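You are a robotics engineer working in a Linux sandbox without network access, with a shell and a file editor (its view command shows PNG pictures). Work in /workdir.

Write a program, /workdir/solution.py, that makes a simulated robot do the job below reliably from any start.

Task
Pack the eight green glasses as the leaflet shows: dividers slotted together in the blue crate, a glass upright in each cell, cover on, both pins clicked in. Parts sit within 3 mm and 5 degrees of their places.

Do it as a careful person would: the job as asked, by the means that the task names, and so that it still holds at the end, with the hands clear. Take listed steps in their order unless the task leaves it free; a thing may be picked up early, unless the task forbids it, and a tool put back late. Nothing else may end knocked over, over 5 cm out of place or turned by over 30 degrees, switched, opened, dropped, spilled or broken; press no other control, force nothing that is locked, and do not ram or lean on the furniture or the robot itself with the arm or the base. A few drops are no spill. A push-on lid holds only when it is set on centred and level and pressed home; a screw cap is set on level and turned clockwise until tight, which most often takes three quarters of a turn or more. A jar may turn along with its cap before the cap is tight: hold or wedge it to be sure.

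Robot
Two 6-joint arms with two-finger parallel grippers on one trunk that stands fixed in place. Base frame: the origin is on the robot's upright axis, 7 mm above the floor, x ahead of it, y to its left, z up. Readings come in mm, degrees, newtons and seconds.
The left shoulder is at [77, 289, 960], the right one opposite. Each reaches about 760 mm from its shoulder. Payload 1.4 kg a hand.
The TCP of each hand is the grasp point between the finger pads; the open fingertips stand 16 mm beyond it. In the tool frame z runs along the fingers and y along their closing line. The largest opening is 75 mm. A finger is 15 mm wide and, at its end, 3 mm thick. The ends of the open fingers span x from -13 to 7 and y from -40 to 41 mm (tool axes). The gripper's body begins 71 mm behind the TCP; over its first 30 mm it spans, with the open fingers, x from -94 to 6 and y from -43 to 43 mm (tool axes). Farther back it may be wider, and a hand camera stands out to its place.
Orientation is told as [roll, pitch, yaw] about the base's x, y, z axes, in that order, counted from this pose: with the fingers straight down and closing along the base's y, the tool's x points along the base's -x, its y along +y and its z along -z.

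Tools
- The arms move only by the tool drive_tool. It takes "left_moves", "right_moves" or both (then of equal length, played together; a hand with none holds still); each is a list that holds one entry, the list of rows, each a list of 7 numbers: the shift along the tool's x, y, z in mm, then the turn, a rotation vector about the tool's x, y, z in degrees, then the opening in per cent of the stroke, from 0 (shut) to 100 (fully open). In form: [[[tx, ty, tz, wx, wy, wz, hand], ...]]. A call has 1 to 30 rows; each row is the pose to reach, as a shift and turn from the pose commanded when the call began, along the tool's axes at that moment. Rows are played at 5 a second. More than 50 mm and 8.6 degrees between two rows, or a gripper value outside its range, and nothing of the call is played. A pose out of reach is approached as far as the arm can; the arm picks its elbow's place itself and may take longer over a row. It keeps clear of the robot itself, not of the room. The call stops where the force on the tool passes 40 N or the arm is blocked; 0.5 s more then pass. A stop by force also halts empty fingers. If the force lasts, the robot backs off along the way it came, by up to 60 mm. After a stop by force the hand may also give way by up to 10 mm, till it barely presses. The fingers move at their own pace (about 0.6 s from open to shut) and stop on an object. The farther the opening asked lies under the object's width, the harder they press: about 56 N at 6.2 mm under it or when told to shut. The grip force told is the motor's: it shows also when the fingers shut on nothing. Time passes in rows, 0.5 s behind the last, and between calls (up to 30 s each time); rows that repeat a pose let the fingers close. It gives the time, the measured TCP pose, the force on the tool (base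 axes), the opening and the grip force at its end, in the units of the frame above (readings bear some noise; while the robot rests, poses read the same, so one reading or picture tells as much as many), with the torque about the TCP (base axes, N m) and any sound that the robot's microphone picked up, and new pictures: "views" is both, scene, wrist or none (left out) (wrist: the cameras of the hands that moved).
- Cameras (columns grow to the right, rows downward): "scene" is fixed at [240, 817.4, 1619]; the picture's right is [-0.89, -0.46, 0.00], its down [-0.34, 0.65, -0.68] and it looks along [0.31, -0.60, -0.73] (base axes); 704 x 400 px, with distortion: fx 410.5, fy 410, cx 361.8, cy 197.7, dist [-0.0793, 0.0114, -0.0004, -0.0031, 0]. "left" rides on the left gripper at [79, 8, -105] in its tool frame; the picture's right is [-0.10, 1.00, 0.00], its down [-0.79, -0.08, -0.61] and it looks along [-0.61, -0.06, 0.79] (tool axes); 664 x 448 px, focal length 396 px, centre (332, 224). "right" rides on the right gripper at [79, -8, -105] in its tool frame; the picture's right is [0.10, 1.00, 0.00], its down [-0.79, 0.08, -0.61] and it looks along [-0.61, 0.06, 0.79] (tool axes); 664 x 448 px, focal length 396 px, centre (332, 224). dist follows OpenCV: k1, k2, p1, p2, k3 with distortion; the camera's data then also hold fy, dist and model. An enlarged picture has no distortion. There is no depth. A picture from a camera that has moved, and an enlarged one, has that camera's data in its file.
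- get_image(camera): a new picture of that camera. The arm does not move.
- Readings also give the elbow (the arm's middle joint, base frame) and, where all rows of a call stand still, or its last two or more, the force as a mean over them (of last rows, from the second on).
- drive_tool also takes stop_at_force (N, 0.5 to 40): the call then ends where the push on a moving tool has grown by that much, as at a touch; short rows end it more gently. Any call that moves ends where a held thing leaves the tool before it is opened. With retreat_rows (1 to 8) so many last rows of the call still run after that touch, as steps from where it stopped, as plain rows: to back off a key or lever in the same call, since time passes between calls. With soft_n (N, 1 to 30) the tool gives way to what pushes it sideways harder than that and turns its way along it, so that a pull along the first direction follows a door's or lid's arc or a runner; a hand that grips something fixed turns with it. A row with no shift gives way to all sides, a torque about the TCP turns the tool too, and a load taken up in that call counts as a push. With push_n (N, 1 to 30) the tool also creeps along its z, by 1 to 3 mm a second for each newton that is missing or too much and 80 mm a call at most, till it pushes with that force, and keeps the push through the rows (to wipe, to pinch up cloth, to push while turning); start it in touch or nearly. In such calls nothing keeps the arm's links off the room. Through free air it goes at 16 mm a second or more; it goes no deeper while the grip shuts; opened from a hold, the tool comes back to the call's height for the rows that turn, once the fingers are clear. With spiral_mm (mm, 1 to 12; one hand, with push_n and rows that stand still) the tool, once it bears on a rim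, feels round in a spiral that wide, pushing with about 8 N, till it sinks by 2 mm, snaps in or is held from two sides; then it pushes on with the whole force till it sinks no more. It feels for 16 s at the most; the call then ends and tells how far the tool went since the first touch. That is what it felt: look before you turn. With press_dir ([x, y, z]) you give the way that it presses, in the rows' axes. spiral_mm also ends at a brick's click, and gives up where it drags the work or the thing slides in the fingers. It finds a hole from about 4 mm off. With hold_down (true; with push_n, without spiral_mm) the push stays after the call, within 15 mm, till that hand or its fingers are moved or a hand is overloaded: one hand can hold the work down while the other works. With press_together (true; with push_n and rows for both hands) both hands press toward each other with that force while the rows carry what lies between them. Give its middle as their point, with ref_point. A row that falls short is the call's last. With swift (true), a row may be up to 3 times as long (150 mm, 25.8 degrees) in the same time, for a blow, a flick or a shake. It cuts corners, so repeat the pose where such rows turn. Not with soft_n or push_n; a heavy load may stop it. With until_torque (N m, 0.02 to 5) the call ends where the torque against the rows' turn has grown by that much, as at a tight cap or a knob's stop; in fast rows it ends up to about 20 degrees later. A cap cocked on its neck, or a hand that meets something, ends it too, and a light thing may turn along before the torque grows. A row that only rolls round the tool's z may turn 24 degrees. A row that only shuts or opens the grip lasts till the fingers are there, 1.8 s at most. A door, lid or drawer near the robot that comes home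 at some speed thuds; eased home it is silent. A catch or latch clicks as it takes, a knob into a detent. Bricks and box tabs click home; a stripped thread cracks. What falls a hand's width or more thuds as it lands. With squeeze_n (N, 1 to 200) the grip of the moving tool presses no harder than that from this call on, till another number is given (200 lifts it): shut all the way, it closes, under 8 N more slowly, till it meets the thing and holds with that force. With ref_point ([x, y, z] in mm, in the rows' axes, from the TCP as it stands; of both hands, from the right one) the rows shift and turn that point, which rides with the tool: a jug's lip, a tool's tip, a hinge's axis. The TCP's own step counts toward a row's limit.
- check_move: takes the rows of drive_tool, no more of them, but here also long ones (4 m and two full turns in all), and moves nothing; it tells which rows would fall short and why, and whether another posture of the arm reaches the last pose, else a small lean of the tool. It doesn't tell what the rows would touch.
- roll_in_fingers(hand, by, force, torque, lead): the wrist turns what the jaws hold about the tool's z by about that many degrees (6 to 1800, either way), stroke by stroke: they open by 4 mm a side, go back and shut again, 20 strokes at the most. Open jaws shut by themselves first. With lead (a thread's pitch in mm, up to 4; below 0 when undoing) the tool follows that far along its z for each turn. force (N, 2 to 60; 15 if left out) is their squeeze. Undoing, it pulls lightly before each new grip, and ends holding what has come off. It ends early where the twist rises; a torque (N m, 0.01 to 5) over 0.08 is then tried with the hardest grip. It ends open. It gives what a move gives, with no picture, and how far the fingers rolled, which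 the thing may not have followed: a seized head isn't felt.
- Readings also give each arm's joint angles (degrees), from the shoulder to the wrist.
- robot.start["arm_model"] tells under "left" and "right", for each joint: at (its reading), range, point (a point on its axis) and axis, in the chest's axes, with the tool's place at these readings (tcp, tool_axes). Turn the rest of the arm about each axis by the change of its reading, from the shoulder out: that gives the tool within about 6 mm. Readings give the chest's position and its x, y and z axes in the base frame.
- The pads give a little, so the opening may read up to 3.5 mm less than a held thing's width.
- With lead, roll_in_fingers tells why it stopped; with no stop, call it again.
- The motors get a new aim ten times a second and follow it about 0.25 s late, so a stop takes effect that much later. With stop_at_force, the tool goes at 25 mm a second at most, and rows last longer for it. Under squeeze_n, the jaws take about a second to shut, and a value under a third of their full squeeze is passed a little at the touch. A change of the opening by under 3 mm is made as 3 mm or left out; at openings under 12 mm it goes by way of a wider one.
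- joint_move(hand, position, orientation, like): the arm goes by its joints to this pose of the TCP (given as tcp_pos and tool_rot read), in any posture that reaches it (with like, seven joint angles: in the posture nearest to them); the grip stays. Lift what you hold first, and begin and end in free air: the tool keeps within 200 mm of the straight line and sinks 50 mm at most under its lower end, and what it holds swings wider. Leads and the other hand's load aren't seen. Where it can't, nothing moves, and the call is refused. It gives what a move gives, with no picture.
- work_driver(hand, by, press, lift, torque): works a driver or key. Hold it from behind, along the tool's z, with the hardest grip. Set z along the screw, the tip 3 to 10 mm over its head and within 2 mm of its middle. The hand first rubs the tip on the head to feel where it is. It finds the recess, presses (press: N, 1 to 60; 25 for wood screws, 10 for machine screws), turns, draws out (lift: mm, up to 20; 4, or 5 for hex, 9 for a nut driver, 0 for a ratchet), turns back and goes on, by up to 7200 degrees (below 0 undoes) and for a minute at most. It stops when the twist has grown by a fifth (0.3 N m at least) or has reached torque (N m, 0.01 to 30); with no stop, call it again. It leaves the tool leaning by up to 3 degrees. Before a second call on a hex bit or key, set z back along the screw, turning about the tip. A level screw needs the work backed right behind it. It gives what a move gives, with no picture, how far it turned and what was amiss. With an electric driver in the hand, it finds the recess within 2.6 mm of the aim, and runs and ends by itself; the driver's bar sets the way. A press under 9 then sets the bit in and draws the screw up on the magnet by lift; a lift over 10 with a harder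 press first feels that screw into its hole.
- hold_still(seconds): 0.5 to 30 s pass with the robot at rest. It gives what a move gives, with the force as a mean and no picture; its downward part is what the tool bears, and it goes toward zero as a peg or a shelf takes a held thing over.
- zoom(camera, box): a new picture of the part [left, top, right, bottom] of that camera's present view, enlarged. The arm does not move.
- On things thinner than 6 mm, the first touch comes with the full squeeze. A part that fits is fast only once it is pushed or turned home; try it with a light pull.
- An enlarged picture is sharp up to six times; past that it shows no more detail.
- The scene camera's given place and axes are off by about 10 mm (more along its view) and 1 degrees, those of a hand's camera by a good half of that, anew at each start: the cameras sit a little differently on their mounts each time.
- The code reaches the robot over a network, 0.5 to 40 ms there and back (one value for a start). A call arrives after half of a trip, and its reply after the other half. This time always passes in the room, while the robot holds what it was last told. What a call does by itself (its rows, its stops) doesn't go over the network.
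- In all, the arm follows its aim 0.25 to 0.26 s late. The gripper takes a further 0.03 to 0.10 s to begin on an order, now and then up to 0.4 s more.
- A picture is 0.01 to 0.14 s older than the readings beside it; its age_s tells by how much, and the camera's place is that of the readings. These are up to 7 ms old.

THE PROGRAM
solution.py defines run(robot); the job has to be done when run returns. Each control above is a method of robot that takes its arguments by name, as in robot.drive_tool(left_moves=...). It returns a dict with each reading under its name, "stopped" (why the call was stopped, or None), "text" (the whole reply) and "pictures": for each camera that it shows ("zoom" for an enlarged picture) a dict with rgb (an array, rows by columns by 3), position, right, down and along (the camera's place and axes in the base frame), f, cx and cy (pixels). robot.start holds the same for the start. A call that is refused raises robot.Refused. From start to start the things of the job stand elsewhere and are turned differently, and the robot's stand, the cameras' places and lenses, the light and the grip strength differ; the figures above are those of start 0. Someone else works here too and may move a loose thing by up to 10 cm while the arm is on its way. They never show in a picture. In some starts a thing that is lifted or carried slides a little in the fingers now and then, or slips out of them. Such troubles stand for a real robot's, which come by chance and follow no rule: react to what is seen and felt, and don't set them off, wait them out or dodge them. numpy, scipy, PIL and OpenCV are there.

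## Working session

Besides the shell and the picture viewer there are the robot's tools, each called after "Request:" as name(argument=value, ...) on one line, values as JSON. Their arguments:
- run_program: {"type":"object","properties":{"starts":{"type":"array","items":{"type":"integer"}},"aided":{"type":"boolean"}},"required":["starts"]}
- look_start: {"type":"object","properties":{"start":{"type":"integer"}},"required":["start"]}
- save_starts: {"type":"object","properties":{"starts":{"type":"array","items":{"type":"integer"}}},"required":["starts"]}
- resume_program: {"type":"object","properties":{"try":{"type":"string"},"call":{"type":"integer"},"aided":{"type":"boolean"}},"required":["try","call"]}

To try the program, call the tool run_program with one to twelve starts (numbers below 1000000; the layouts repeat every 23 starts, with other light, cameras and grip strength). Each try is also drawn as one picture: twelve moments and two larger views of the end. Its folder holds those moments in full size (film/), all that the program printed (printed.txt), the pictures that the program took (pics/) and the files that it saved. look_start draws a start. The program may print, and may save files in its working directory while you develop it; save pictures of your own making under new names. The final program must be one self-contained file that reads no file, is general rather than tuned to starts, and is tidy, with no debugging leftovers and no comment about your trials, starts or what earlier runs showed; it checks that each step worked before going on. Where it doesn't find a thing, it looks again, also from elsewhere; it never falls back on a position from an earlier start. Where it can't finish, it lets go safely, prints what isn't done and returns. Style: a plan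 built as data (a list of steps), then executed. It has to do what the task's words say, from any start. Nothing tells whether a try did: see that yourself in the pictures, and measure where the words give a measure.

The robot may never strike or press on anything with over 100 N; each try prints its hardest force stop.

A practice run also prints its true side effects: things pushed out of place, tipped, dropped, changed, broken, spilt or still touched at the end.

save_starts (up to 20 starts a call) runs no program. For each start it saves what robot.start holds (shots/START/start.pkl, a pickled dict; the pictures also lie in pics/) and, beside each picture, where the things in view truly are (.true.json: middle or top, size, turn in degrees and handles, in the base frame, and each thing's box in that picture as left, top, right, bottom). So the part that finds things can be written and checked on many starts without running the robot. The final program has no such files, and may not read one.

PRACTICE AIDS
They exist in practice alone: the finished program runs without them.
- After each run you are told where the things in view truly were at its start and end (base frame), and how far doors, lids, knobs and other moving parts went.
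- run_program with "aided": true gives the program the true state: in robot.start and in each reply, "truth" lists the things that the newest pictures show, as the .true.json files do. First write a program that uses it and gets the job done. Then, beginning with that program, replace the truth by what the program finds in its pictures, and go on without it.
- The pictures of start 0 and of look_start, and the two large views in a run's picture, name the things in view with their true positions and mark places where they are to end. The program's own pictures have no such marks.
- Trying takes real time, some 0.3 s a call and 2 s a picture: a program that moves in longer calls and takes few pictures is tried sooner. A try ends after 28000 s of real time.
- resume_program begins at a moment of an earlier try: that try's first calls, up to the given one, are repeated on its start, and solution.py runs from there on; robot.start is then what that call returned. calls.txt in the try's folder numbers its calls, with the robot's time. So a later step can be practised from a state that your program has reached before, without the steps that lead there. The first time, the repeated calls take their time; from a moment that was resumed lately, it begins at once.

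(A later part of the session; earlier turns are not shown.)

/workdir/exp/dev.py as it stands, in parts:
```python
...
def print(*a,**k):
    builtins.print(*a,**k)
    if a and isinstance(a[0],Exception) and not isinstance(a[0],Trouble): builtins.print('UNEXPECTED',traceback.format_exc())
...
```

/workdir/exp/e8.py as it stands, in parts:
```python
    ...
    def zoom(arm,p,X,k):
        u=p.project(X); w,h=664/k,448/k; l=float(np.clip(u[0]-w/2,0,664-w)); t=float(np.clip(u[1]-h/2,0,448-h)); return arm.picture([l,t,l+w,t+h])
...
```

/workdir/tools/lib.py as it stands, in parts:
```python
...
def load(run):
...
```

```bash
cd /workdir && cat src/d_arm.py src/f_bench.py; ls runs/107_start325/film runs/107_start325; cat build.sh; ls exp tools
```

```text
# ---------------------------------------------------------------- one arm

class Trouble(Exception):
    """A step did not go as planned."""


STIFFNESS = np.radians([80.0, 80.0, 80.0, 10.0, 10.0, 10.0])  # N m per degree
FRICTION = np.array([0.24, 0.33, 0.22, 0.16, 0.18, 0.18])  # degrees by which each joint trails its command
PLAY = 0.14  # degrees to either side by which the first joint's motor turns before the arm follows
# What makes the hand lie elsewhere than it is read: the foot's shift and tilt, the joints' offsets,
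# the sag of three joints under their load, the first joint's play and the fingers' seat.
USUAL_ERRORS = np.r_[np.zeros(11), 0.03, 0.05, 0.25, -1.0, np.zeros(6)]
ERROR_SPREAD = np.r_[[5.0] * 3, [0.6] * 2, [1.0] * 3, [3.0] * 3, 0.02, 0.03, 0.15, 0.25, [1.0] * 3, [0.4] * 3]
Sighting = namedtuple('Sighting', 'joints lag crate weight')


def weight_torques(hand, joints):
    """The arm's own weight on shoulder, elbow and wrist, in N m."""
    _, at, axes = chain(hand, joints)
    places = np.array([(at[1] + at[2]) / 2, (at[2] + at[3]) / 2, 0.25 * at[3] + 0.75 * at[4] - 55 * axes[4],
                       at[4] + 55 * axes[5]])
    weights = np.array([1.47, 0.98, 0.47, 1.1]) * 0.00981
    out = np.array([axes[1, 1], -axes[1, 0], 0.0])
    return np.array([weights[k:] @ (places[k:] - at[k + 1]) @ out for k in range(3)])


def true_pose(hand, joints, lag, errors):
    true = joints + errors[5:11] + np.clip(lag, -0.35, 0.35) * np.r_[errors[14], [-0.08] * 5]
    true[1:4] += errors[11:14] * weight_torques(hand, joints)
    foot = pose(ARM_FOOT[hand] + errors[:3], turn((errors[3], errors[4], 0))) @ pose(-ARM_FOOT[hand])
    return foot @ forward(hand, true) @ nudge(errors[15:])


def camera_pose(data):
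    left, _, right = np.linalg.svd(np.array([data['right'], data['down'], data['along']]).T)
    return pose(data['position'], left @ right)


def eased(length):
    """Shares of a way that is `length` full rows long, with a gentle start and end."""
    steps = np.r_[0.4, np.ones(max(0, math.ceil(length - 1.1))), 0.5, 0.2] if length > 0.6 else np.ones(1)
    return np.cumsum(steps) / steps.sum()


class Arm:
    """Moves one hand to true poses in the room and takes its pictures."""

    def __init__(self, robot, hand):
        self.robot, self.hand = robot, hand
        self.errors, self.room = USUAL_ERRORS.copy(), np.eye(4)
        self.heard, self.bearing = '', 0.0
        self.read(robot.start)
        self.aim, self.opening = self.reading, self.width
        self.told_mount = inverse(self.reading) @ camera_pose(robot.start['pictures'][hand])
        self.mount = self.told_mount
        self.greys = []
        self.held = None
        self.grasp = self.hold = np.eye(4)  # the held thing's pose in the hand: as last seen well, and as last seen

    def read(self, reply):
        self.reading = pose(reply[self.hand + '_tcp_pos'], axes_of(reply[self.hand + '_tool_rot']))
        self.width = reply[self.hand + '_gripper_width']
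        self.posture = reply[self.hand + '_joint angles']
        self.heard += reply.get('text', '')
        self.bearing = np.clip(self.bearing, self.joints[0] - PLAY, self.joints[0] + PLAY)

    @property
    def joints(self):
        return backward(self.hand, self.reading)[0]

    @property
    def lag(self):
        """How far the first joint trails its motor, and the other motors their commands."""
        joints = self.joints
        return np.r_[joints[0] - self.bearing, backward(self.hand, self.aim)[0][1:] - joints[1:]]

    @property
    def tool(self):
        return self.room @ true_pose(self.hand, self.joints, self.lag, self.errors)

    @property
    def holding(self):
        return self.held is not None and self.width > 0.4 * self.held.kind.widths.min()

    def tool_at(self, joints):
        return self.room @ true_pose(self.hand, joints, np.zeros(6), self.errors)

    def reach(self, tools):
        """Roughly the joints for many true poses, and the room left to the arm's limits."""
        foot = self.room @ pose(ARM_FOOT[self.hand] + self.errors[:3], turn((*self.errors[3:5], 0)))
        offsets = self.errors[5:11] + np.r_[0, self.errors[11:14] * [10, 5, 0.5], 0, 0]
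        return backward(self.hand, pose(ARM_FOOT[self.hand]) @ inverse(foot) @ tools, offsets)

    def joints_for(self, goal):
        joints = self.reach(goal)[0]
        for _ in range(3):
            joints = joints + self.reach(goal)[0] - self.reach(self.tool_at(joints))[0]
        return joints

    def relax(self):
        """Commands the pose at which the hand is; after that the commanded pose is known exactly."""
        self.aim = self.reading
        with contextlib.suppress(self.robot.Refused):
            self.read(self.robot.joint_move(hand=self.hand, position=self.aim[:3, 3].tolist(),
                                            orientation=rpy_of(self.aim).tolist(), like=list(self.posture)))

    def play(self, aims, **options):
        """Commands these poses, one to a row."""
        path = [self.aim]
        for aim in aims:
            start, step = path[-1], difference(path[-1], aim)
            parts = max(1, math.ceil(max(np.linalg.norm(step[:3]) / 48, np.linalg.norm(step[3:]) / 8.3)))
            path += [start @ nudge(step * (k + 1) / parts) for k in range(parts)]
        opening = float(np.clip(100 * self.opening / STROKE, 0, 100))
        for first in range(1, len(path), 30):
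            rows = [difference(self.aim, aim).tolist() + [opening] for aim in path[first:first + 30]]
            reply = self.robot.drive_tool(**{self.hand + '_moves': [rows]}, **options)
            self.read(reply)
            self.aim = path[first:first + 30][-1]
            if reply['stopped'] or 'out of reach' in reply['text']:
                self.relax()
                if reply['stopped']:
                    raise Trouble(f'the {self.hand} arm was stopped: {reply["stopped"]}')
                break

    def give(self, joints, force, point=(0, 0, 0)):
        """How far the commands must lead the joints for this point of the tool to exert that force."""
        tool, at, axes = chain(self.hand, joints)
        return np.cross(axes, apply(tool, point) - at) @ force / 1000 / STIFFNESS

    def follow(self, way, **options):
        if self.held:
            middle = apply(self.hold, self.held.kind.middle)
            way = [joints + self.give(joints, UP * self.held.kind.weight, middle) for joints in way]
        self.play([forward(self.hand, joints) for joints in way], **options)

    def slide(self, goal, pace=12.0):
        """Goes straight to a true pose, `pace` mm a row, leading each joint by its friction."""
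        start = self.tool
        step = difference(start, goal)
        length = max(np.linalg.norm(step[:3]) / pace, np.linalg.norm(step[3:]) / 5)
        way = np.array([self.joints_for(start @ nudge(step * share)) for share in (0, *eased(length))])
        self.follow(way[1:] + np.clip((way[1:] - way[0]) / 0.1, -1, 1) * FRICTION)

    def sink(self, goal, pace):
        """Goes gently down to a true pose; tells whether it got there."""
        lead = 0.0
        for _ in range(2):
            self.slide(shift(z=-lead) @ goal, pace)
            short = -self.misses(goal)[:, 2].mean()
            if short < 8:
                return True
            lead = max(14 - short, 0)  # a stretched arm trails far behind
        return False

    def misses(self, goal):
        """How far the hand, or each point of what it holds, is from where it would be at this pose."""
        points = apply(self.hold, self.held.kind.hull) if self.held else [(0, 0, 10)]
        return apply(goal, points) - apply(self.tool, points)

    def near(self, goal, within):
        misses = self.misses(goal)
        return np.hypot(*misses.T[:2]).max() < within and abs(misses[:, 2].mean()) < 1.5 * within

    def settle(self, goal, within=0.8, pace=12.0):
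        """Goes to a true pose in free air until it is that near to it."""
        extra = np.zeros(3)
        for attempt in range(7):
            if self.near(goal, within + 0.08 * attempt):
                break
            extra += 0.4 * np.clip(self.misses(goal).mean(0), -3, 3) * (attempt > 0)
            self.slide(pose(extra) @ goal, pace)

    def home_in(self, see_goal, within):
        """Looks and corrects until a picture shows the hand at the goal that `see_goal` finds in it."""
        for attempt in range(4):
            goal = see_goal(self.picture())
            if self.near(goal, within * (1.2 + 0.3 * attempt)):
                break
            self.settle(goal, within)
            if not self.near(goal, within + 2):  # something is in the way
                break

    def press(self, force, over=None):
        """Presses straight down with about this force, where the hand is or else right over that pose."""
        joints = self.joints if over is None else self.joints_for(shift(z=(self.tool - over)[2, 3]) @ over)
        lead = self.give(joints, -UP * force, (0, 0, 10))
        start, end = backward(self.hand, self.aim)[0], joints + lead + np.clip(lead, -FRICTION, FRICTION)
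        self.follow([start + (end - start) * share for share in (*eased(abs(end - start).max() / 1.2), 1)])

    def grip(self, width, **options):
        rows = 2 + int(abs(width - self.width) / 20)
        self.opening = width
        self.play([self.aim] * rows, **options)

    def picture(self):
        data = self.robot.get_image(camera=self.hand)['pictures'][self.hand]
        self.reading = camera_pose(data) @ inverse(self.told_mount)
        picture = Picture(data, self.tool @ self.mount, 1)
        picture.hide([apply(self.tool, hull) for hull in gripper_hulls(self.width)])
        grey = picture.rgb[-130:, 100:-100][picture.clear[-130:, 100:-100] == 0] + 1.0  # the gripper
        self.greys.append(np.median(grey / grey.mean(1, keepdims=True), 0))
        picture.gains = np.float32(1 / np.median(self.greys, 0))
        return picture

    def find_fingers(self):
        """Learns from the open fingers' outline how the camera sits on the hand."""
        picture = self.picture()
        picture.eye, picture.clear[:] = self.told_mount, 1
        edges = finger_edges(self.width)
        for offset in sorted(lattice(*box(15, 15, -10, 10), 5), key=np.linalg.norm):
            guess = pose(self.told_mount[:3, :3] @ (offset * [1, 1, 2]))
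            found = fit([picture], lambda eye: edges, guess, (8, 8, 8, 0.3, 0.3, 0.3), (16, 10, 6, 3, 2))
            if found.share > 0.82:
                self.mount = inverse(found.frame) @ self.told_mount
                return True
        return False

    def sighting(self, seen, spread):
        """A record of the crate's pose in the camera's frame, from where the arm is now."""
        spread = spread * 0.5 + np.diag([0.3, 0.3, 0.3, 0.06, 0.06, 0.06]) ** 2
        return Sighting(self.joints, self.lag, self.mount @ seen, np.linalg.cholesky(np.linalg.inv(spread)).T)

    def calibrate(self, sightings):
        """Finds the arm's errors with which all sightings show one level crate; gives it and their misses."""
        def seen(errors):
            return [true_pose(self.hand, s.joints, s.lag, errors) @ s.crate for s in sightings]

        first = levelled(seen(self.errors)[-1])

        def crate(x):
            return first @ nudge([*x[-4:-1], 0, 0, x[-1]])

        def misses(x):
            return [difference(facing(crate(x), frame), frame) for frame in seen(USUAL_ERRORS + x[:-4] * ERROR_SPREAD)]

        def cost(x):
            return np.concatenate([s.weight @ miss for s, miss in zip(sightings, misses(x))] + [x[:-4]])

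        def lengths(costs):
            return np.linalg.norm(costs[:6 * len(sightings)].reshape(-1, 6), axis=1)

        x = np.r_[(self.errors - USUAL_ERRORS) / ERROR_SPREAD, np.zeros(4)]
        for robust in (False, False, True, True):
            now = cost(x)
            slopes = np.array([(cost(x + step) - now) / 0.01 for step in 0.01 * np.eye(len(x))]).T
            trust = np.ones(len(now))
            if robust:
                trust[:6 * len(sightings)] = np.repeat(1 / np.hypot(1, lengths(now) / 5), 6)
            x -= np.linalg.lstsq(slopes * trust[:, None], now * trust, rcond=None)[0]
        self.errors = USUAL_ERRORS + x[:-4] * ERROR_SPREAD
        return crate(x), lengths(cost(x))

# ---------------------------------------------------------------- the bench and the ways over it

Block = namedtuple('Block', 'frame half round skin', defaults=(0.0,))


def block(frame, low, high, is_round=False):
    low, high = np.array(low, float), np.array(high, float)
    return Block(frame @ pose((low + high) / 2), (high - low) / 2, is_round)


def blocks_of(kind, frame):
    return [block(frame, low, high, kind.round) for low, high in kind.bulk]


ROBOT = [block(np.eye(4), (-100, -435, 800), (146, 435, 895))._replace(skin=26.0),
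         *(block(pose(foot), *box(60, 60, -65, 100), True) for foot in ARM_FOOT.values())]


def gaps(blocks, balls):
    """For each group of balls (x, y, z, radius), its distance from the nearest block."""
    points = np.ascontiguousarray(balls[..., :3].reshape(-1, 3).T)
    least = np.full(points.shape[1], 200.0)
    frames = np.reshape([part.frame for part in blocks], (-1, 4, 4))
    halves = np.reshape([part.half for part in blocks], (-1, 3))
    apart = np.maximum(points.min(1) - frames[:, :3, 3], frames[:, :3, 3] - points.max(1))
    near = (apart < np.einsum('nij,nj->ni', abs(frames[:, :3, :3]), halves) + 80).all(1)
    for frame, half, is_round, skin in itertools.compress(blocks, near):
        beyond = abs(frame[:3, :3].T @ (points - frame[:3, 3:]))
        if is_round:
            beyond[0], beyond[1] = np.sqrt(beyond[0] ** 2 + beyond[1] ** 2), 0
        beyond -= half[:, None]
        least = np.minimum(least, np.sqrt((np.maximum(beyond, 0) ** 2).sum(0)) + np.minimum(beyond.max(0), 0) - skin)
    return (least.reshape(balls.shape[:-1]) - balls[..., 3]).min(-1)


def balls_at(frames, balls):
    """The balls as they lie at each of many frames."""
    points = balls[..., :3] @ frames[:, :3, :3].transpose(0, 2, 1) + frames[:, None, :3, 3]
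    return np.concatenate([points, np.broadcast_to(balls[..., 3:], points.shape[:2] + (1,))], -1)


def as_balls(points, radius=0.0):
    return np.c_[points, np.full(len(points), radius)]


def wrist_balls(hand, tools):
    palm = tools[:, :3, 3] - TOOL_SIDE * tools[:, :3, 0] - TOOL_LENGTH * tools[:, :3, 2]
    return as_balls(palm - 62 * unit(np.cross(np.cross(UP, palm - ARM_FOOT[hand]), tools[:, :3, 2])), 38)[:, None]


class Bench:
    """What is known of the table and the things on it."""

    def __init__(self):
        self.table = ARM_FOOT['left'][2] - 220.0  # only to aim the first looks; then it is measured
        self.things = []
        self.clutter, self.back = [], np.eye(4)
        self.fallen = {}  # for each kind, from where the last thing fell
        self.stood, self.lain = [], []  # on the boards: where glasses stood, and the frames in which the cover lay
        self.spots = []  # where small things can be set down on the boards
        self.bare = np.zeros(COARSE.xy.shape[:2])  # how far the table is bare around each cell
        self.unseen(480.0)

    def unseen(self, middle):
        """Until the things are found, the hands keep well over the table and away from its back."""
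        self.clutter = [block(shift(z=self.table), (150, -900, 0), (1000, 900, 95))]
        self.back = shift(middle + 170, 0, self.table)

    def of(self, *kinds):
        return [thing for thing in self.things if thing.kind in kinds]

    def missing(self, kind):
        return kind.count - len(self.of(kind))

    def loose(self, kind):
        return [thing for thing in self.of(kind) if thing.seat is None]

    @property
    def crate(self):
        return self.of(CRATE)[0]

    @property
    def packed(self):
        return [thing for thing in self.things if thing.seat is not None]

    def vacant(self, kind):
        return [seat for seat in SEATS[kind] if not any(thing.is_in(seat) for thing in self.of(kind))]

    def strays(self, kind):
        """The things of this kind that are in or on the crate, but not properly in a seat."""
        return [thing for thing in self.of(kind) if not any(thing.is_in(seat) for seat in SEATS[kind])
                and (abs(apply(inverse(self.crate.frame), thing.middle)[:2]) < [CRATE_LENGTH, CRATE_WIDTH]).all()]

    def crate_shape(self):
        """What shows of the crate as it is packed by now."""
        if not self.packed:
            return EMPTY_CRATE
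        covers = [placed(COVER.shape, thing.seat) for thing in self.packed if thing.kind is COVER]
        dividers = [placed(thing.kind.seated, thing.seat) for thing in self.packed if thing.kind in (LONG, SHORT)]
        return together([CRATE_FLANGES, *covers] if covers else [CRATE_RIM, *dividers])

    def set_crate(self, frame):
        self.crate.frame = facing(frame, self.crate.frame)
        for thing in self.packed:
            thing.frame = self.crate.frame @ thing.seat

    def vacate(self, thing):
        """Notes where a board is flat, as a thing is lifted off it."""
        height = thing.frame[2, 3] - self.table - BOARD
        if tilt(thing.frame) < 3 and abs(height) < 3.5:
            frame = shift(z=-height) @ levelled(thing.frame)
            if thing.kind is COVER:
                self.spots += list(apply(frame, lattice(*box(100, 25, 0, 0), 50)))
                self.lain.append(frame)
            if thing.kind is GLASS:
                self.spots += [(frame[:3, 3] + a + b) / 3 for a, b in itertools.combinations(self.stood, 2)]
                self.stood.append(frame[:3, 3])

    def lose(self, thing, frame):
        """Notes that a thing has fallen from this frame."""
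        if thing.kind is CRATE:
            self.set_crate(shift(z=self.table - frame[2, 3]) @ levelled(frame))
        else:
            self.things.remove(thing)
        self.fallen[thing.kind] = apply(frame, thing.kind.middle)

    @property
    def scenery(self):
        """What stands at the back is not known, so the hands keep out of there, but for a bay where a thing has rolled."""
        places = apply(inverse(self.back), np.reshape([thing.middle for thing in self.things], (-1, 3)))
        bay = places[places[:, 0] > -60] + [60, 0, 0]
        parts = [(bay[:, 0].max(), -1200, 1200), (0, -1200, bay[:, 1].min() - 160),
                 (0, bay[:, 1].max() + 160, 1200)] if len(bay) else [(0, -1200, 1200)]
        return self.clutter + [block(self.back, (front, right, 0), (900, left, 330)) for front, right, left in parts]

    @property
    def fixed(self):
        return [*ROBOT, block(shift(z=self.table), (100, -1000, -40), (1200, 1000, 0))] + self.scenery

    def headroom(self, balls):
        """How far each group of balls stays from what is fixed; where the table is not bare, a board may lie on it."""
        ground = self.table + BOARD * (COARSE.at(self.bare, balls) < 10)
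        return np.minimum(gaps(self.fixed, balls), (balls[..., 2] - balls[..., 3] - ground).min(-1)) - 1

    def blocks(self, skip=()):
        if any(thing and thing.kind is CRATE for thing in skip):
            skip = [*skip, *self.packed]
        return [part for thing in self.things if thing not in skip for part in blocks_of(thing.kind, thing.frame)]

    def clearance(self, arm, tools):
        """How far hand, wrist and load stay from everything else at each of these poses."""
        balls = gripper_balls(max(arm.width, arm.opening))
        if arm.held:
            balls = np.r_[balls, as_balls(apply(arm.hold, arm.held.kind.hull))]
        return gaps(self.fixed + self.blocks([arm.held]),
                    np.concatenate([balls_at(tools, balls), wrist_balls(arm.hand, tools)], 1))

    def travel(self, arm, goal):
        """Takes the hand to a true pose, in an arc over whatever is in the way."""
        start, end = backward(arm.hand, arm.aim)[0], arm.joints_for(goal)
        time = np.linspace(0, 1, 41)[:, None]
        options = []
        for arc in (0, 4, 9, 15, 23):
            share = np.clip((time - 0.1) / 0.8, 0, 1) if arc else time
            rise = np.sin(np.pi / 2 * np.clip(3 * np.minimum(time, 1 - time), 0, 1))
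            way = start + (end - start) * share ** 2 * (3 - 2 * share) + arc * rise * [0, -1, 0, 1, 0, 0]
            way = np.clip(way, np.minimum(JOINT_LOW, np.minimum(start, end)), np.maximum(JOINT_HIGH, np.maximum(start, end)))
            tools = np.array([arm.tool_at(joints) for joints in way])
            free = self.clearance(arm, tools)
            gone = np.r_[0, np.cumsum(np.linalg.norm(np.diff(tools[:, :3, 3], axis=0), axis=1))]
            wanted = np.minimum(22, np.minimum(free[0] + 0.3 * gone, free[-1] + 0.3 * (gone[-1] - gone)) - 3)
            options.append(((wanted - free).max(), arc, way, tools))
            if options[-1][0] <= 0:
                break
        _, _, way, tools = min(options, key=lambda option: option[0] + 0.1 * option[1])
        steps = np.array([difference(a, b) for a, b in zip(tools, tools[1:])])
        rows = np.maximum(np.linalg.norm(steps[:, :3], axis=1) / (30 if arm.held else 42),
                          np.linalg.norm(steps[:, 3:], axis=1) / 8)
        rows = np.r_[0, np.cumsum(rows + 1e-6)]
        arm.follow([[np.interp(share * rows[-1], rows, joint) for joint in way.T] for share in eased(rows[-1])]
                   + [end])

    def views(self, arm, points, distances, direction=UP, leans=(0, 12, 24, 36), pixel=(0, -95)):
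        """Free tool poses that look at the points: the poses, their joints, the share seen and the lean."""
        target = np.mean(points, 0)
        sight = unit([*pixel, 396.0])
        aiming = pose(axes=Rotation.align_vectors([-UP], [sight])[0].as_matrix()) @ inverse(arm.mount)
        base = pose(target, Rotation.align_vectors([unit(direction)], [UP])[0].as_matrix())
        rolls = np.array([spin(z=roll) for roll in range(0, 360, 15)])
        seats = [(lean, base @ spin(z=around) @ spin(y=lean) @ shift(z=distance)) for distance in distances
                 for lean in leans for around in range(0, 360, 45 if lean else 360)]
        tools = np.concatenate([seat @ rolls @ aiming for _, seat in seats])
        lean = np.repeat([lean for lean, _ in seats], len(rolls))
        joints, room = arm.reach(tools)
        good = np.flatnonzero((room > 4) & (abs(joints[:, 0]) < 95) & (joints[:, 1] > -25) & (joints[:, 2] < 140))
        if len(good):
            good = good[self.clearance(arm, tools[good]) > 22]
        return tools[good], joints[good], self.shares(arm, tools[good], points), lean[good]

    @staticmethod
    def shares(arm, tools, points):
        """How many of the points the hand's camera sees from each of these poses."""
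        blank = Picture({'rgb': np.zeros((448, 664, 3), np.uint8), 'f': 396.0, 'cx': 332, 'cy': 224}, arm.mount, 1)
        load = [apply(arm.hold, arm.held.kind.opaque)] if arm.held else []
        blank.hide(gripper_hulls(arm.width if arm.held else arm.opening) + load, 12)
        blank.clear[:14] = 0
        return blank.sees((points - tools[:, None, :3, 3]) @ tools[:, :3, :3]).mean(-1)

    def look(self, arm, points, distances, direction=UP, **options):
        """A picture of the points from the handiest place that shows them well."""
        tools, joints, share, lean = self.views(arm, points, distances, direction, **options)
        if not len(tools):
            raise Trouble(f'the {arm.hand} hand finds no place to look from')
        self.travel(arm, tools[np.argmin(0.3 * lean - 60 * share + 0.08 * abs(joints - arm.joints).max(1))])
        return arm.picture()

    def peek(self, arm, tool, points, aside=0):
        """A picture of the points from near this pose, or so far to its side, with the hand turned as it is there."""
        shifts = np.array([(x, y, z) for x in range(-160, 161, 32) for y in range(-160, 161, 32) for z in (0, 40)])
        tools = np.array([pose(offset) for offset in shifts]) @ tool
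        merit = 600 * np.minimum(self.shares(arm, tools, points), 0.7) - np.linalg.norm(shifts, axis=1)
        merit += 2 * np.minimum(abs(shifts @ tool[:3, 1]), aside)
        merit -= 1000 * (arm.reach(tools)[1] < 0.5) + 20 * np.maximum(12 - self.clearance(arm, tools), 0)
        self.travel(arm, tools[merit.argmax()])
        return arm.picture()

    def map_table(self, albums):
        """Finds from each hand's pictures where the table is bare, and where a cloth lies on it."""
        def beside(thing):
            return (abs(apply(inverse(levelled(thing.frame)), COARSE.level(0))[..., :2]) - thing.kind.hull.max(0)[:2]).max(-1)

        around = beside(self.crate)
        bare, cloth = np.zeros((2,) + around.shape)
        for pictures in albums:
            flats = []
            for picture in pictures:
                teal, seen = COARSE.flatten(picture, mask(picture, 'teal'), self.table + 30)
                cloth += teal - 0.5 * seen
                red, green, blue = cv2.split(cv2.log(cv2.GaussianBlur(as_float(picture), (0, 0), 1.5) + 10))
                crate, seen = COARSE.flatten(picture, mask(picture, 'blue'), self.table)
                tints = [COARSE.flatten(picture, image, self.table)[0] for image in (blue - red, blue - green, -green)]
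                flats.append((np.stack(tints, -1), (seen > 0.99) & (crate < 0.01)))
            usual = np.median(np.concatenate([flat[seen & (around > 4) & (around < 40)] for flat, seen in flats]), 0)
            for flat, seen in flats:
                bare += seen * ((abs(flat - usual - [0.05, 0.03, 0.1]) < [0.1, 0.065, 0.4]).all(-1) - 0.45)
        bare = ndimage.binary_closing(ndimage.binary_opening(bare > 0) | (around < 4), iterations=2)
        for thing in self.of(COVER, LONG, SHORT):  # their board is nearly of the table's colour
            bare &= beside(thing) > (18 if thing.kind is COVER else 60)
        labels, _ = ndimage.label(bare)
        self.bare = ndimage.distance_transform_edt(labels == labels.flat[around.argmin()]) * COARSE.cell
        cloth = ndimage.binary_opening(ndimage.binary_closing(cloth > 0, iterations=3), iterations=4)
        self.clutter, self.back = [], self.behind_things()
        for heap, height in ((cloth, 60), (ndimage.binary_erosion(cloth, iterations=6), 125)):
            for row in range(0, len(heap), 7):
                for part in ndimage.find_objects(np.uint8(heap[row:row + 7])):
                    cells = COARSE.xy[row:row + 7][part]
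                    self.clutter.append(block(shift(z=self.table), (*cells[0, 0] - 2, 0), (*cells[-1, -1] + 2, height)))

    def behind_things(self):
        yaw = np.median([wrap(heading(thing.frame), 180) for thing in self.of(LONG, SHORT, COVER)] or [0])
        frame = shift(z=self.table) @ spin(z=yaw)
        depth = max(apply(inverse(frame), thing.hull)[:, 0].max() for thing in self.of(CRATE, COVER, LONG, GLASS))
        return frame @ shift(depth + 65)
runs/107_start325:
calls.txt
film
film.png
pics
printed.txt
solution.py

runs/107_start325/film:
00_0s.png
01_24s.png
02_45s.png
03_66s.png
04_89s.png
05_107s.png
06_124s.png
07_152s.png
08_182s.png
09_219s.png
10_261s.png
11_291s.png
#!/bin/bash
# build.sh [extra files]: concatenates the sources into solution.py
cd /workdir; (for f in $(LC_ALL=C ls src/*.py); do cat $f; echo; done; cat /dev/null "$@") > solution.py; python -m py_compile solution.py && wc -l solution.py
exp:
cycles.py
dev.py
e1.py
e114.py
e143.py
e152.py
e172.py
e2.py
e20.py
e21.py
e3.py
e30.py
e31.py
e4.py
e46.py
e5.py
e6.py
e7.py
e8.py
e9.py
e_crook.py
e_drop.py
e_jolt.py
e_push.py
e_regrip.py
ebis.py
queue.txt
r185.py
rec.py

tools:
arm_id0.py
arm_id1.py
ba.py
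cmp_route.py
col.py
crate_ba.py
crate_fit.py
crop.py
data.py
dims.py
dims2.py
ed.py
fin.py
g.sh
gl.py
gl2.py
judge.py
kfit.py
lib.py
mem.py
mont.py
off.py
packed.py
pins.py
plan.sh
pp.sh
push.py
q.py
q2.py
reach.py
reach2.py
rel.py
replay.py
s.py
slides.py
slips.py
t_bias.py
t_crate.py
t_crate2.py
t_cyc.py
t_div.py
t_fall.py
t_find.py
t_fing.py
t_fing2.py
t_gl.py
t_held.py
t_hold.py
t_hold2.py
t_jam.py
t_jolt.py
t_jump.py
t_kin.py
t_lag.py
t_map.py
t_move.py
t_moves.py
t_near.py
t_pin.py
t_pin2.py
t_pins.py
t_plan.py
t_push.py
t_route.py
t_seat.py
t_shift.py
topmap.py
v.py
```

```bash
cd /workdir && cat src/b_things.py; cat tools/replay.py; cat exp/dev.py
```

```text
# ---------------------------------------------------------------- kinds of things

SPARE = 7.0  # how much wider than the thing the fingers open where room is short


def grips(places, leans):
    """Tool poses on a thing: at these (x, z) places, closing along its y and leaning camera-down about that line."""
    return np.array([shift(x, 0, z) @ spin(y=-lean) @ pose(axes=FINGERS_DOWN) for x, z in places for lean in leans])


def bite(tools, depth):
    """The same grips, drawn back till the fingertips reach `depth` under each place."""
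    lowest = (tools[:, 2, :3] @ FINGER_BACK.T).min(1)
    return np.array([tool @ shift(z=(depth + low) / -tool[2, 2]) for tool, low in zip(tools, lowest)])


def ring(levels, count=8):
    return np.concatenate([circle(UP * z, radius, 1, ANY, count).points for z, radius in levels])


def lattice(low, high, step=34.0):
    return np.array(list(itertools.product(*(np.linspace(a, b, 1 + math.ceil((b - a) / step))
                                             for a, b in zip(low, high)))))


@dataclass(eq=False)
class Kind:
    """What a sort of thing looks like, how much room it takes and how it is handled."""
    name: str
    count: int
    shape: object
    bulk: list
    colour: str
    grips: object = ()
    widths: object = 0.0  # between the fingers, for each grip
    qualms: object = 0.0  # how much worse than the best each grip is
    weight: float = 0.0
    entry: float = 0.0  # how far over its seat it meets the seat's rim
    lift: float = 0.0  # how far it goes straight up and down
    aside: float = 0.0  # how far from its plane a camera has to be to see it well
    play: tuple = (2.5, 2.5, 1, 0.7, 0.7, 0.7)  # how it can be shifted and turned in its seat
    perches: tuple = ()  # how it can be stuck over its seat
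    leeway: float = 2.3  # how far it may be seen off its seat before it is put in anew
    shares: tuple = (0.45, 0.85)  # of its edges that must show in the hand for it to be seen, and to be seen well
    round: bool = False
    seated: object = None  # what shows of it in its seat, where that is not all of it
    opaque: object = None  # the corners of what can't be seen through, where that is not all of it

    def __post_init__(self):
        self.hull = np.concatenate([ring([(low[2], high[0]), (high[2], high[0])], 12) if self.round
                                    else lattice(low, high) for low, high in self.bulk])
        self.opaque = self.hull if self.opaque is None else self.opaque
        self.seated = self.seated or self.shape
        self.middle = (self.hull.min(0) + self.hull.max(0)) / 2
        self.twins = np.array([spin(z=angle) for angle in range(0, 360, 10 if self.round else 180)])
        self.holds = self.twins[:, None] @ np.reshape(self.grips, (-1, 4, 4))
        self.widths, self.qualms = (np.broadcast_to(values, len(self.grips)) for values in (self.widths, self.qualms))

    def centred(self, frame):
        """What shows of a thing that is turned like this frame, as a shape about its middle."""
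        return placed(GLASS_PATCH if self is GLASS and tilt(frame) > 35 else self.shape, pose(-self.middle))


def divider(name, count, half, slots, slots_up, offsets):
    places = [(x, DIVIDER_HEIGHT - 8) for x in offsets]
    deep, shallow = (bite(grips(places, range(-30, 41, 5)), depth) for depth in (14, 8))
    tools = np.r_[deep, shallow]
    qualms = 0.2 * (tools[:, 0, 3] / 30) ** 2 + np.repeat([0, 0.7], len(deep))
    return Kind(name, count, divider_shape(half, slots, slots_up), [box(half, 1.5, 0, DIVIDER_HEIGHT)], 'yellow', tools,
                widths=3, qualms=qualms, weight=half / 300, entry=CRATE_TOP - FLOOR, lift=66, aside=64,
                play=(0.3, 0.6, 3, 0.1, 2, 0.4), perches=[shift(z=height) for height in (5, 12, 20, 28)],
                seated=divider_top(half))


def round_grips(depth, *groups):
    """Grips, widths and qualms from groups of them; the fingertips reach `depth` beyond the thing's axis."""
    rows = ((tool @ shift(1.3, 0, depth - 16), *rest) for tools, *rest in groups for tool in tools)
    return map(np.array, zip(*rows))


def endwise(length, off_axis):
    return [shift(z=length / 2) @ spin(x=way) @ shift(z=-off_axis) for way in (90, -90)], length


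ACROSS = (75, 90, 105, -75, -90, -105)
GLASS_GRIPS = round_grips(
    12.5, (grips([(0, GLASS_HEIGHT - 8)], range(-55, 81, 5)), 48.5, 0),
    # for a glass that has fallen over:
    (grips([(0, 20)], ACROSS), 46, 2), (grips([(0, 46)], ACROSS), 48, 2),
    (grips([(0, 12)], (130, 139, 150, -130)), 45.4, 2), (*endwise(GLASS_HEIGHT, 16), 3),
    (grips([(-5, 3)], (128, 133, 138)), 45, 8), (grips([(5, 63)], (-38, -43, -48)), 48.5, 8))
PIN_GRIPS = round_grips(
    6.5, (grips([(0, 29)], (15, 30, 40, 46, 50, 55, 60, 125, -125, *ACROSS)), 21, 0),
    (grips([(0, 39)], (-56, -62, -68)), 21, 0), (grips([(0, 39)], (-45, -50)), 21, 0.5),
    (grips([(0, 29)], (0, -15)), 21, 0.8),  # the head hides the tip from the camera
    # for a pin that lies hemmed in or stands on its head:
    (grips([(0, 19), (0, 39)], ACROSS), 20.5, 1.5), (*endwise(PIN_LENGTH, 0), 2),
    (grips([(0, 7)], (*ACROSS[3:], 125, 135, -135, -145)), 7.9, 2))
PIN_TOUCHES = np.concatenate([  # the shut fingers' lowest corner bears on the middle of the head
    grips([(0, PIN_LENGTH)], [lean]) @ shift(-np.clip(lean / 2, -5, 5), 0, -16) for lean in range(-35, 56, 5)])

LONG = divider('long divider', 1, LONG_HALF, (PITCH, 0, -PITCH), True, (-38, -28, 26, 36))
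SHORT = divider('short divider', 3, SHORT_HALF, (0,), False, (-36, -28, -20))
GLASS = Kind('glass', 8, glass_shape, [box(GLASS_RADIUS, GLASS_RADIUS, 0, GLASS_HEIGHT)], 'green', *GLASS_GRIPS,
             weight=1.6, entry=CRATE_TOP - FLOOR, lift=85, play=(4, 4, 0.2, 0.2, 0.2, 0.01), round=True,
             leeway=1.9, shares=(0.6, 0.6), seated=lambda eye: GLASS_RIM)
COVER = Kind('cover', 1, cover_shape(),
             [box(COVER_LENGTH, COVER_WIDTH, 0, COVER_HEIGHT), box(CRATE_LENGTH, TAB_WIDTH, 0, TAB),
              box(HANDLE_LENGTH, 7, COVER_HEIGHT, HANDLE_TOP)], 'blue',
             bite(grips([(0, HANDLE_TOP - 10)], range(-30, 46, 5)), 9),
             widths=14, weight=2.0, entry=CRATE_TOP - LEDGE, lift=55, play=(3, 3, 3, 2, 2, 1),
             perches=[shift(z=10)] + [shift(z=5) @ spin(2 * x, y) for x, y, _ in ring([(0, 2.1)], 4)],
             opaque=corners(*box(HANDLE_LENGTH, 7, COVER_HEIGHT, HANDLE_TOP)))
PIN = Kind('pin', 2, Turned(PIN_PROFILE, RED), [box(10.5, 10.5, PIN_SHAFT, PIN_LENGTH), box(4, 4, 0, PIN_SHAFT)],
           'red', *PIN_GRIPS, weight=0.1, entry=PIN_SHAFT, lift=62, play=(1, 1, 4, 3, 3, 0.01),
           perches=[shift(z=5), shift(z=10)] + [shift(z=9) @ pose(axes=turn(lean)) for lean in ring([(0, 13)])],
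           round=True, seated=Turned(PIN_PROFILE[3:], RED))
PIN_HEAD = Kind('pin', 0, PIN.shape, PIN.bulk, 'red', PIN_TOUCHES, widths=-SPARE, lift=30, round=True)
CRATE = Kind('crate', 1, EMPTY_CRATE, [box(CRATE_BODY, CRATE_WIDTH, 0, FLOOR), *EMPTY_CRATE.blocks], 'blue',
             shift(y=(INNER_WIDTH + CRATE_WIDTH) / 2) @ bite(grips([(-40, 38), (24, 38)], range(-20, 41, 10)), 24),
             widths=10.5, weight=4.4, lift=25)
HOLDER = Kind('pin holder', 1, holder_shape(), [box(*HOLDER_SIZE[:2], 0, HOLDER_SIZE[2])], 'white')
SEATS = {  # where the parts go, in the crate's frame
    LONG: [shift(z=FLOOR)],
    SHORT: [shift(k * PITCH, 0, FLOOR) @ spin(z=90) for k in (-1, 0, 1)],
    GLASS: [shift(x, y, FLOOR) for x in (-96, -32, 32, 96) for y in (-30, 30)],
    COVER: [shift(z=LEDGE)],
    PIN: [shift(x, 0, LEDGE + TAB - PIN_SHAFT) for x in (-HOLE, HOLE)],
}


class Thing:
    def __init__(self, kind, frame):
        if kind.round:
            frame = frame @ spin(z=math.degrees(math.atan2(frame[2, 1], frame[2, 0])))  # its y is level
        self.kind, self.frame = kind, frame
        self.seat = None  # its pose in the crate's frame, once it is there
        self.leeway = kind.leeway
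        self.clicked = False
        self.looks = 0  # each close look at it is from another side
        self.qualms = 0.0  # about the ways of taking it that have failed

    @property
    def middle(self):
        return apply(self.frame, self.kind.middle)

    @property
    def hull(self):
        return apply(self.frame, self.kind.hull)

    def best_side(self, place):
        """The direction from which it is best seen by an arm that stands at this place."""
        return UP + self.frame[:3, 1] * np.sign(self.frame[:3, 1] @ (place - self.middle)) * self.kind.aside / 120

    def shun(self, hold):
        alike = np.linalg.norm((self.kind.holds - hold) * [1, 1, 1, 0.04], axis=(2, 3)) < 0.7
        self.qualms = self.qualms + 1.5 * alike

    def is_at(self, other):
        return self.kind is other.kind and np.linalg.norm(self.middle - other.middle) < 18

    def is_in(self, seat):
        return self.seat is not None and np.allclose(self.seat[:3, 3], seat[:3, 3])

    def contains(self, point):
        size = np.maximum(self.kind.hull.max(0) - self.kind.middle, 14) * 1.1
        return (abs(apply(inverse(self.frame), point) - self.kind.middle) < size).all()
from lib import *
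def setup(run,n,crate_now,crate_then,seats):
    R=Run(run); J=state(R,n); B=J.bench
    T=lambda c:shift(c[0],c[1])@spin(z=c[2]); F=B.crate.frame
    B.things=[t for t in B.things if t.kind is not GLASS]
    for s in seats: t=Thing(GLASS,np.eye(4)); t.seat=shift(*s,FLOOR); B.things.append(t)
    B.set_crate(pose(F[:3,3]+[crate_now[0]-crate_then[0],crate_now[1]-crate_then[1],0])@spin(z=heading(F)+crate_now[2]-crate_then[2]))
    return J
def picture(a,f):
    d=json.load(open(f+'.json')); d['rgb']=np.array(Image.open(f+'.png').convert('RGB'))
    class X: get_image=staticmethod(lambda camera:dict(pictures={camera:d}))
    a.robot=X; a.aim=camera_pose(d)@inverse(a.told_mount); a.bearing=backward(a.hand,a.aim)[0][0]; return a.picture()


# ======== development harness (not part of the final program)
import pickle, time, sys, traceback
np.set_printoptions(precision=1,suppress=True,linewidth=220)
DEV=dict(pics=[],calls=[],truth=None,t=0.,n=0,marks=[])
def say(*a): print('[%d %.0fs p%d]'%(DEV['n'],DEV['t'],len(DEV['pics'])-1),*a,flush=True)
DROP=dict(rows=None)
def maybe_drop(robot,name,kw):
    if DROP['rows'] is None or name!='drive_tool' or not JOB.busy.held: return
    a=JOB.busy; key=a.hand+'_moves'; rows=[list(r) for r in kw[key][0]]; k=DROP['rows']
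    if k>=len(rows): DROP['rows']-=len(rows); return
    DROP['rows']=None; rows=(rows+rows[-1:]*3)[:k+3]
    for r in rows[k:]: r[6]=min(100,(a.width+9)/.75)
    robot.drive_tool(**{key:[rows]}); DEV['n']+=1; r=robot.drive_tool(**{key:[[[0]*7]*3]}); say('NOTE practice drop'); return {**r,'stopped':'the held thing left the tool'}
class Rec:
    def __init__(s,robot): s.r=robot; s.start=robot.start; s.Refused=robot.Refused; DEV['truth']=robot.start.get('truth')
    def __getattr__(s,name):
        def f(**kw):
            DEV['n']+=1
            try: r=maybe_drop(s.r,name,kw) or getattr(s.r,name)(**kw)
            except s.Refused as e: say('REFUSED',name,e); raise
            DEV['t']=r.get('time_s',DEV['t'])
            if r.get('pictures'): DEV['truth']=r.get('truth')
            DEV['calls'].append((name,kw,{k:v for k,v in r.items() if k not in('pictures','truth')}))
            extra=[l for l in r.get('text','').split('\n') if l and not l.startswith(('time_s','left_','right_','chest')) and 'joints allow' not in l and (r.get('stopped') or 'stops so far' not in l)]
            if name in('drive_tool','joint_move','hold_still') and (extra or r.get('stopped')): say('TEXT',name,r.get('stopped'),' | '.join(extra)[:300])
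            return r
        return f
_picture=Arm.picture
def _pic(self,box=None):
    p=_picture(self); p.k=len(DEV['pics'])
    DEV['pics'].append(dict(cam=self.hand if box is None else 'zoom',hand=self.hand,eye=p.eye.copy(),gains=p.gains,f=p.focal,c=p.centre,clear=cv2.imencode('.png',p.clear)[1],truth=DEV['truth'],
        tool=self.tool,hold=self.hold.copy(),held=self.held and self.held.kind.name,width=self.width,n=DEV['n'],t=DEV['t']))
    return p
Arm.picture=_pic
_cal=Arm.calibrate
def _calib(self,S):
    C,m=_cal(self,S)
    if len(S)>=10 or m.max()>9: say('cal',self.hand,C[:3,3],'%.1f'%heading(C),m,self.errors if len(S)>=10 else '')
    return C,m
Arm.calibrate=_calib
def true_things(name): return [t for t in DEV['truth'] or [] if name in t['name']]
NAMES={LONG:'long div',SHORT:'short div',COVER:'cover',GLASS:'dessert',PIN:'pin',CRATE:'blue glass',HOLDER:'holder'}
def true_in_crate(kind,near):
    c=true_things('blue glass'); T=true_things(NAMES[kind])
    if not c or not T: return None
    C=facing(pose((*c[0]['centre'][:2],c[0]['foot_top_z'][0]),turn((0,0,c[0]['yaw']))),JOB.bench.crate.frame)
    return min((np.r_[apply(inverse(C),(*t['centre'][:2],t['foot_top_z'][0]))-near,t['tilt']] for t in T),key=lambda d:np.linalg.norm(d[:3]))
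_refit=refit
def refit(picture,shape,guess,*a):
    f=_refit(picture,shape,guess,*a); who=sys._getframe(1).f_code.co_name
    if who.startswith(('<','find')): return f
    say('  fit',who,'%.2f'%f.share,f.count,difference(guess,f.frame))
    e=shape(apply(inverse(f.frame),picture.eye[:3,3])); DEV.setdefault('fits',[]).append((getattr(picture,'k',None),who,Edges(*(np.float32(c) if c.ndim>1 else c for c in e))._asdict(),f.frame,guess)); return f
def traced(cls,name,before=None,after=None):
    old=getattr(cls,name)
    def new(self,*a,**k):
        if before: say(name.upper(),*before(self,*a,**k))
        r=old(self,*a,**k)
        w=after and after(self,r,*a,**k)
        if w: say(name,'->',*w)
        return r
    setattr(cls,name,new)
def snapshot():
    B=JOB.bench; K=lambda t:B.things.index(t) if t in B.things else None
    DEV.setdefault('states',{})[DEV['n']]=pickle.dumps(dict(things=[(t.kind.name,{k:v for k,v in vars(t).items() if k not in('kind','shape')}) for t in B.things],bench={k:([tuple(b) for b in v] if k=='clutter' else v) for k,v in vars(B).items() if k not in('things','bare','fallen')},
        arms={h:({k:v for k,v in vars(a).items() if k not in('robot','held')},K(a.held)) for h,a in JOB.arms.items()},busy=JOB.busy and JOB.busy.hand)); DEV['bare']=np.float32(B.bare); return 'call %d cpu %.0f'%(DEV['n'],time.process_time())
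def restore(J,D,n):
    S=pickle.loads(D['states'][n]); B=J.bench; vars(B).update(S['bench']); B.clutter=[Block(*b) for b in B.clutter]; B.bare=D['bare']; B.things=[]
    if 'back' not in S['bench']: b=B.clutter.pop(0); B.back=b.frame@shift(-b.half[0],0,-b.half[2])
    for name,v in S['things']: t=Thing([k for k in NAMES if k.name==name][0],v['frame']); vars(t).update(v); B.things.append(t)
    for h,(v,k) in S['arms'].items(): vars(J.arms[h]).update(v); J.arms[h].held=None if k is None else B.things[k]
    J.busy=S['busy'] and J.arms[S['busy']]
_init=Packer.__init__
def _newinit(self,robot):
    global JOB
    JOB=self
    if 'RESUME' in globals():
        def apart(r):
            T=[d for d in pickle.load(open('/workdir/runs/%s/dev.pkl'%r[0],'rb'))['pics'] if d['n']<=r[1]][-1]['truth']
            return np.mean([min(np.linalg.norm(np.subtract(a['centre'],b['centre'])) for b in T) for a in robot.start['truth']])
        run_,n=min(RESUME,key=apart); print('resumed',run_,n); robot.start={**pickle.load(open('/workdir/shots/0/start.pkl','rb'))}; _init(self,robot); restore(self,pickle.load(open('/workdir/runs/%s/dev.pkl'%run_,'rb')),n); DEV['n']=n; del PLAN[:2]
    else: _init(self,robot)
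Packer.__init__=_newinit
traced(Packer,'carry',lambda s,k:(k.name,len(s.bench.vacant(k)),snapshot()))
traced(Chooser,'route',lambda s,t,g:(snapshot(),))
traced(Chooser,'crate_move',lambda s:(snapshot(),[(k.name[:5],len(s.bench.of(k))) for k in FINDERS]),lambda s,r:(r and (int(r[0].arm),difference(s.bench.crate.frame,facing(r[1],s.bench.crate.frame))),))
traced(Packer,'take',lambda s,a,t,m:(a.hand,t.kind.name,t.middle,'tilt %.0f lean %.0f cost %.1f grip'%(tilt(t.frame),180-tilt(t.frame@t.kind.holds[m.twin,m.grip]),m.cost),m.grip),lambda s,r,a,t,m:('width',a.width,'lag',a.lag))
traced(Packer,'insert',None,lambda s,r,a,seat,m:('TRUE',[true_in_crate(k,seat[:3,3]) for k,ss in SEATS.items() if any(np.allclose(x[:3,3],seat[:3,3]) for x in ss)]))
traced(Packer,'offer',None,lambda s,r,a,seat,o:(r,o,'%.1f'%s.height(a,seat)))
traced(Packer,'click_in',lambda s,p:(snapshot(),),lambda s,r,p:(s.busy.hand,'lean %.0f'%(180-tilt(s.busy.tool)),p.clicked,true_in_crate(PIN,p.seat[:3,3])))
traced(Arm,'press',None,lambda s,r,f,o=None:(f,s.tool[:3,3],DEV['calls'][-1][2].get(s.hand+'_ft_force')) if f>4 else None)
traced(Scout,'locate_crate',lambda s,a:(a.hand,),lambda s,r,a:(s.bench.crate.frame[:3,3],heading(s.bench.crate.frame)))
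def held_error(s,r,a,p):
    F=inverse(s.bench.crate.frame)@a.tool@a.hold; c=true_things('blue glass'); T=true_things(NAMES[a.held.kind]); m=apply(F,a.held.kind.middle)
    if not c or not T: return ('width',a.width)
    C=facing(pose((*c[0]['centre'][:2],c[0]['foot_top_z'][0]),turn((0,0,c[0]['yaw']))),s.bench.crate.frame)
    t=min(T,key=lambda t:np.linalg.norm(apply(inverse(C),t['centre'])-m))
    return 'width',a.width,'true-est',apply(inverse(C),t['centre'])-m,'yaw %.1f tilt %s/%.1f'%(wrap(t['yaw']-c[0]['yaw']-heading(F),90),t['tilt'],tilt(F))
traced(Packer,'see_held',None,held_error)
traced(Packer,'rock',lambda s,a,seat,o:('%.1f'%s.height(a,seat),'%.3f'%(inverse(s.bench.crate.frame)@a.tool@a.hold)[2,0]),lambda s,r,a,seat,o:(r,'%.1f'%s.height(a,seat)))
traced(Packer,'regrip',lambda s,a,m:())
traced(Packer,'set_down',lambda s,a,f:(f[:3,3],))
import builtins
def print(*a,**k):
    builtins.print(*a,**k)
    if a and isinstance(a[0],Exception) and not isinstance(a[0],Trouble): builtins.print('UNEXPECTED',traceback.format_exc())
_run=globals().get('run')
def run(robot):
    old=sys.stdout; sys.stdout=open('out.txt','w'); t=time.process_time()
    try: (globals().get('experiment') or _run)(Rec(robot))
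    except Exception: traceback.print_exc(file=sys.stdout); print(traceback.format_exc().split("\n")[-2],file=old)
    finally:
        say('cpu %.0f'%(time.process_time()-t)); pickle.dump(DEV,open('dev.pkl','wb')); sys.stdout.close(); sys.stdout=old
```

```bash
cd /workdir && cat > solution.py <<'E'
def run(robot):
    s=robot.start
    print({k:v for k,v in s.items() if k.startswith(('left','time','stopped'))})
    r=robot.get_image(camera='scene')
    for t in r['truth']:
        if any(w in t['name'] for w in ('long','cover','blue','board')): print(t['name'],t['centre'],t.get('yaw'),t.get('tilt'),t.get('foot_top_z'))
    robot.get_image(camera='left')
    robot.zoom(camera='scene',box=[200,80,480,300])
E
python3 - <<'E'
import json,glob
for k in ['112','115','119','121','133','137','140','165']:
    d=json.load(open(f'runs/107_start325/pics/{k}_left.json')); print(k,d['position'],d['along'])
E
```

```text
112 [317.2, 389.7, 946.1] [0.7017, 0.0561, -0.7103]
115 [391.2, 76.1, 949.8] [-0.0973, -0.6977, -0.7098]
119 [390.1, 72.7, 930.6] [-0.0992, -0.6889, -0.718]
121 [390.1, 70.8, 928.2] [-0.1008, -0.6878, -0.7188]
133 [388.5, 72.0, 945.1] [-0.0979, -0.6836, -0.7232]
137 [390.8, 71.6, 932.3] [-0.1008, -0.6827, -0.7238]
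140 [390.4, 70.6, 930.2] [-0.1004, -0.6816, -0.7248]
165 [318.5, 360.8, 917.2] [0.7292, -0.1717, -0.6624]
```

Request:
resume_program(try="107_start325", call=107, aided=true)

```text
start 325: the program ran to its end; ended at 180 s after 3 calls; force stops 0; side effects: divider long is still touched; picture: runs/108_start325/film.png
truly, at the start (base frame, mm): blue glass crate middle [387.0, 21.0, 766.0], turned 82.0 degrees; long divider middle [383.0, 392.0, 771.0], turned 7.0 degrees; short divider middle [453.0, 442.0, 771.0], turned 7.0 degrees; short divider middle [304.0, 425.0, 771.0], turned 7.0 degrees; short divider middle [374.0, 475.0, 771.0], turned 7.0 degrees; green dessert glass middle [551.0, -202.0, 784.0], turned -85.0 degrees; green dessert glass middle [576.0, -269.0, 784.0], turned 175.0 degrees; green dessert glass middle [619.0, -353.0, 781.0], turned -62.0 degrees; green dessert glass middle [471.0, -209.0, 784.0], turned -85.0 degrees; green dessert glass middle [477.0, -288.0, 784.0], turned -85.0 degrees; green dessert glass middle [484.0, -368.0, 784.0], turned -85.0 degrees; green dessert glass middle [391.0, -215.0, 784.0], turned -85.0 degrees; green dessert glass middle [358.0, -302.0, 784.0], turned -29.0 degrees; clear crate cover middle [394.0, 296.0, 784.0], turned 7.0 degrees; red locking pin middle [550.0, -349.0, 761.0], turned 12.0 degrees; red locking pin middle [348.0, -406.0, 761.0], turned -136.0 degrees
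truly, at the end (base frame, mm): blue glass crate middle [387.0, 21.0, 766.0], turned 82.0 degrees; long divider middle [390.0, 14.0, 789.0], turned -99.0 degrees; short divider middle [453.0, 442.0, 771.0], turned 7.0 degrees; short divider middle [304.0, 425.0, 771.0], turned 7.0 degrees; short divider middle [374.0, 475.0, 771.0], turned 7.0 degrees; green dessert glass middle [551.0, -202.0, 784.0], turned -85.0 degrees; green dessert glass middle [576.0, -269.0, 784.0], turned 175.0 degrees; green dessert glass middle [619.0, -353.0, 781.0], turned -62.0 degrees; green dessert glass middle [471.0, -209.0, 784.0], turned -85.0 degrees; green dessert glass middle [477.0, -288.0, 784.0], turned -85.0 degrees; green dessert glass middle [484.0, -368.0, 784.0], turned -85.0 degrees; green dessert glass middle [391.0, -215.0, 784.0], turned -85.0 degrees; green dessert glass middle [358.0, -302.0, 784.0], turned -29.0 degrees; clear crate cover middle [394.0, 296.0, 784.0], turned 7.0 degrees; red locking pin middle [550.0, -349.0, 761.0], turned 12.0 degrees; red locking pin middle [348.0, -406.0, 761.0], turned -136.0 degrees
{'stopped': None, 'time_s': 180.0, 'left_tcp_pos': [381.9, -20.9, 815.0], 'left_tool_rot': [6.2, -6.0, -97.6], 'left_ft_force': [-1.0, -2.7, 11.2], 'left_wrist_torque': [0.51, 0.05, 0.09], 'left_gripper_width': 2.2, 'left_gripper_force': 50.7, 'left_joint angles': [48.9, 45.9, 0.0, 78.0, 47.5, 89.7, -48.3], 'left_elbow': [198.2, 142.1, 1143.9], "left joints allow a turn about the tool's z of": [70.0, -170.0]}
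blue glass crate [387.0, 21.0, 766.0] 82.0 0 [743.0, 789.0]
long divider [390.0, 14.0, 789.0] -99.0 11 [747.0, 830.0]
clear crate cover [394.0, 296.0, 784.0] 7.0 0 [751.0, 816.0]
```

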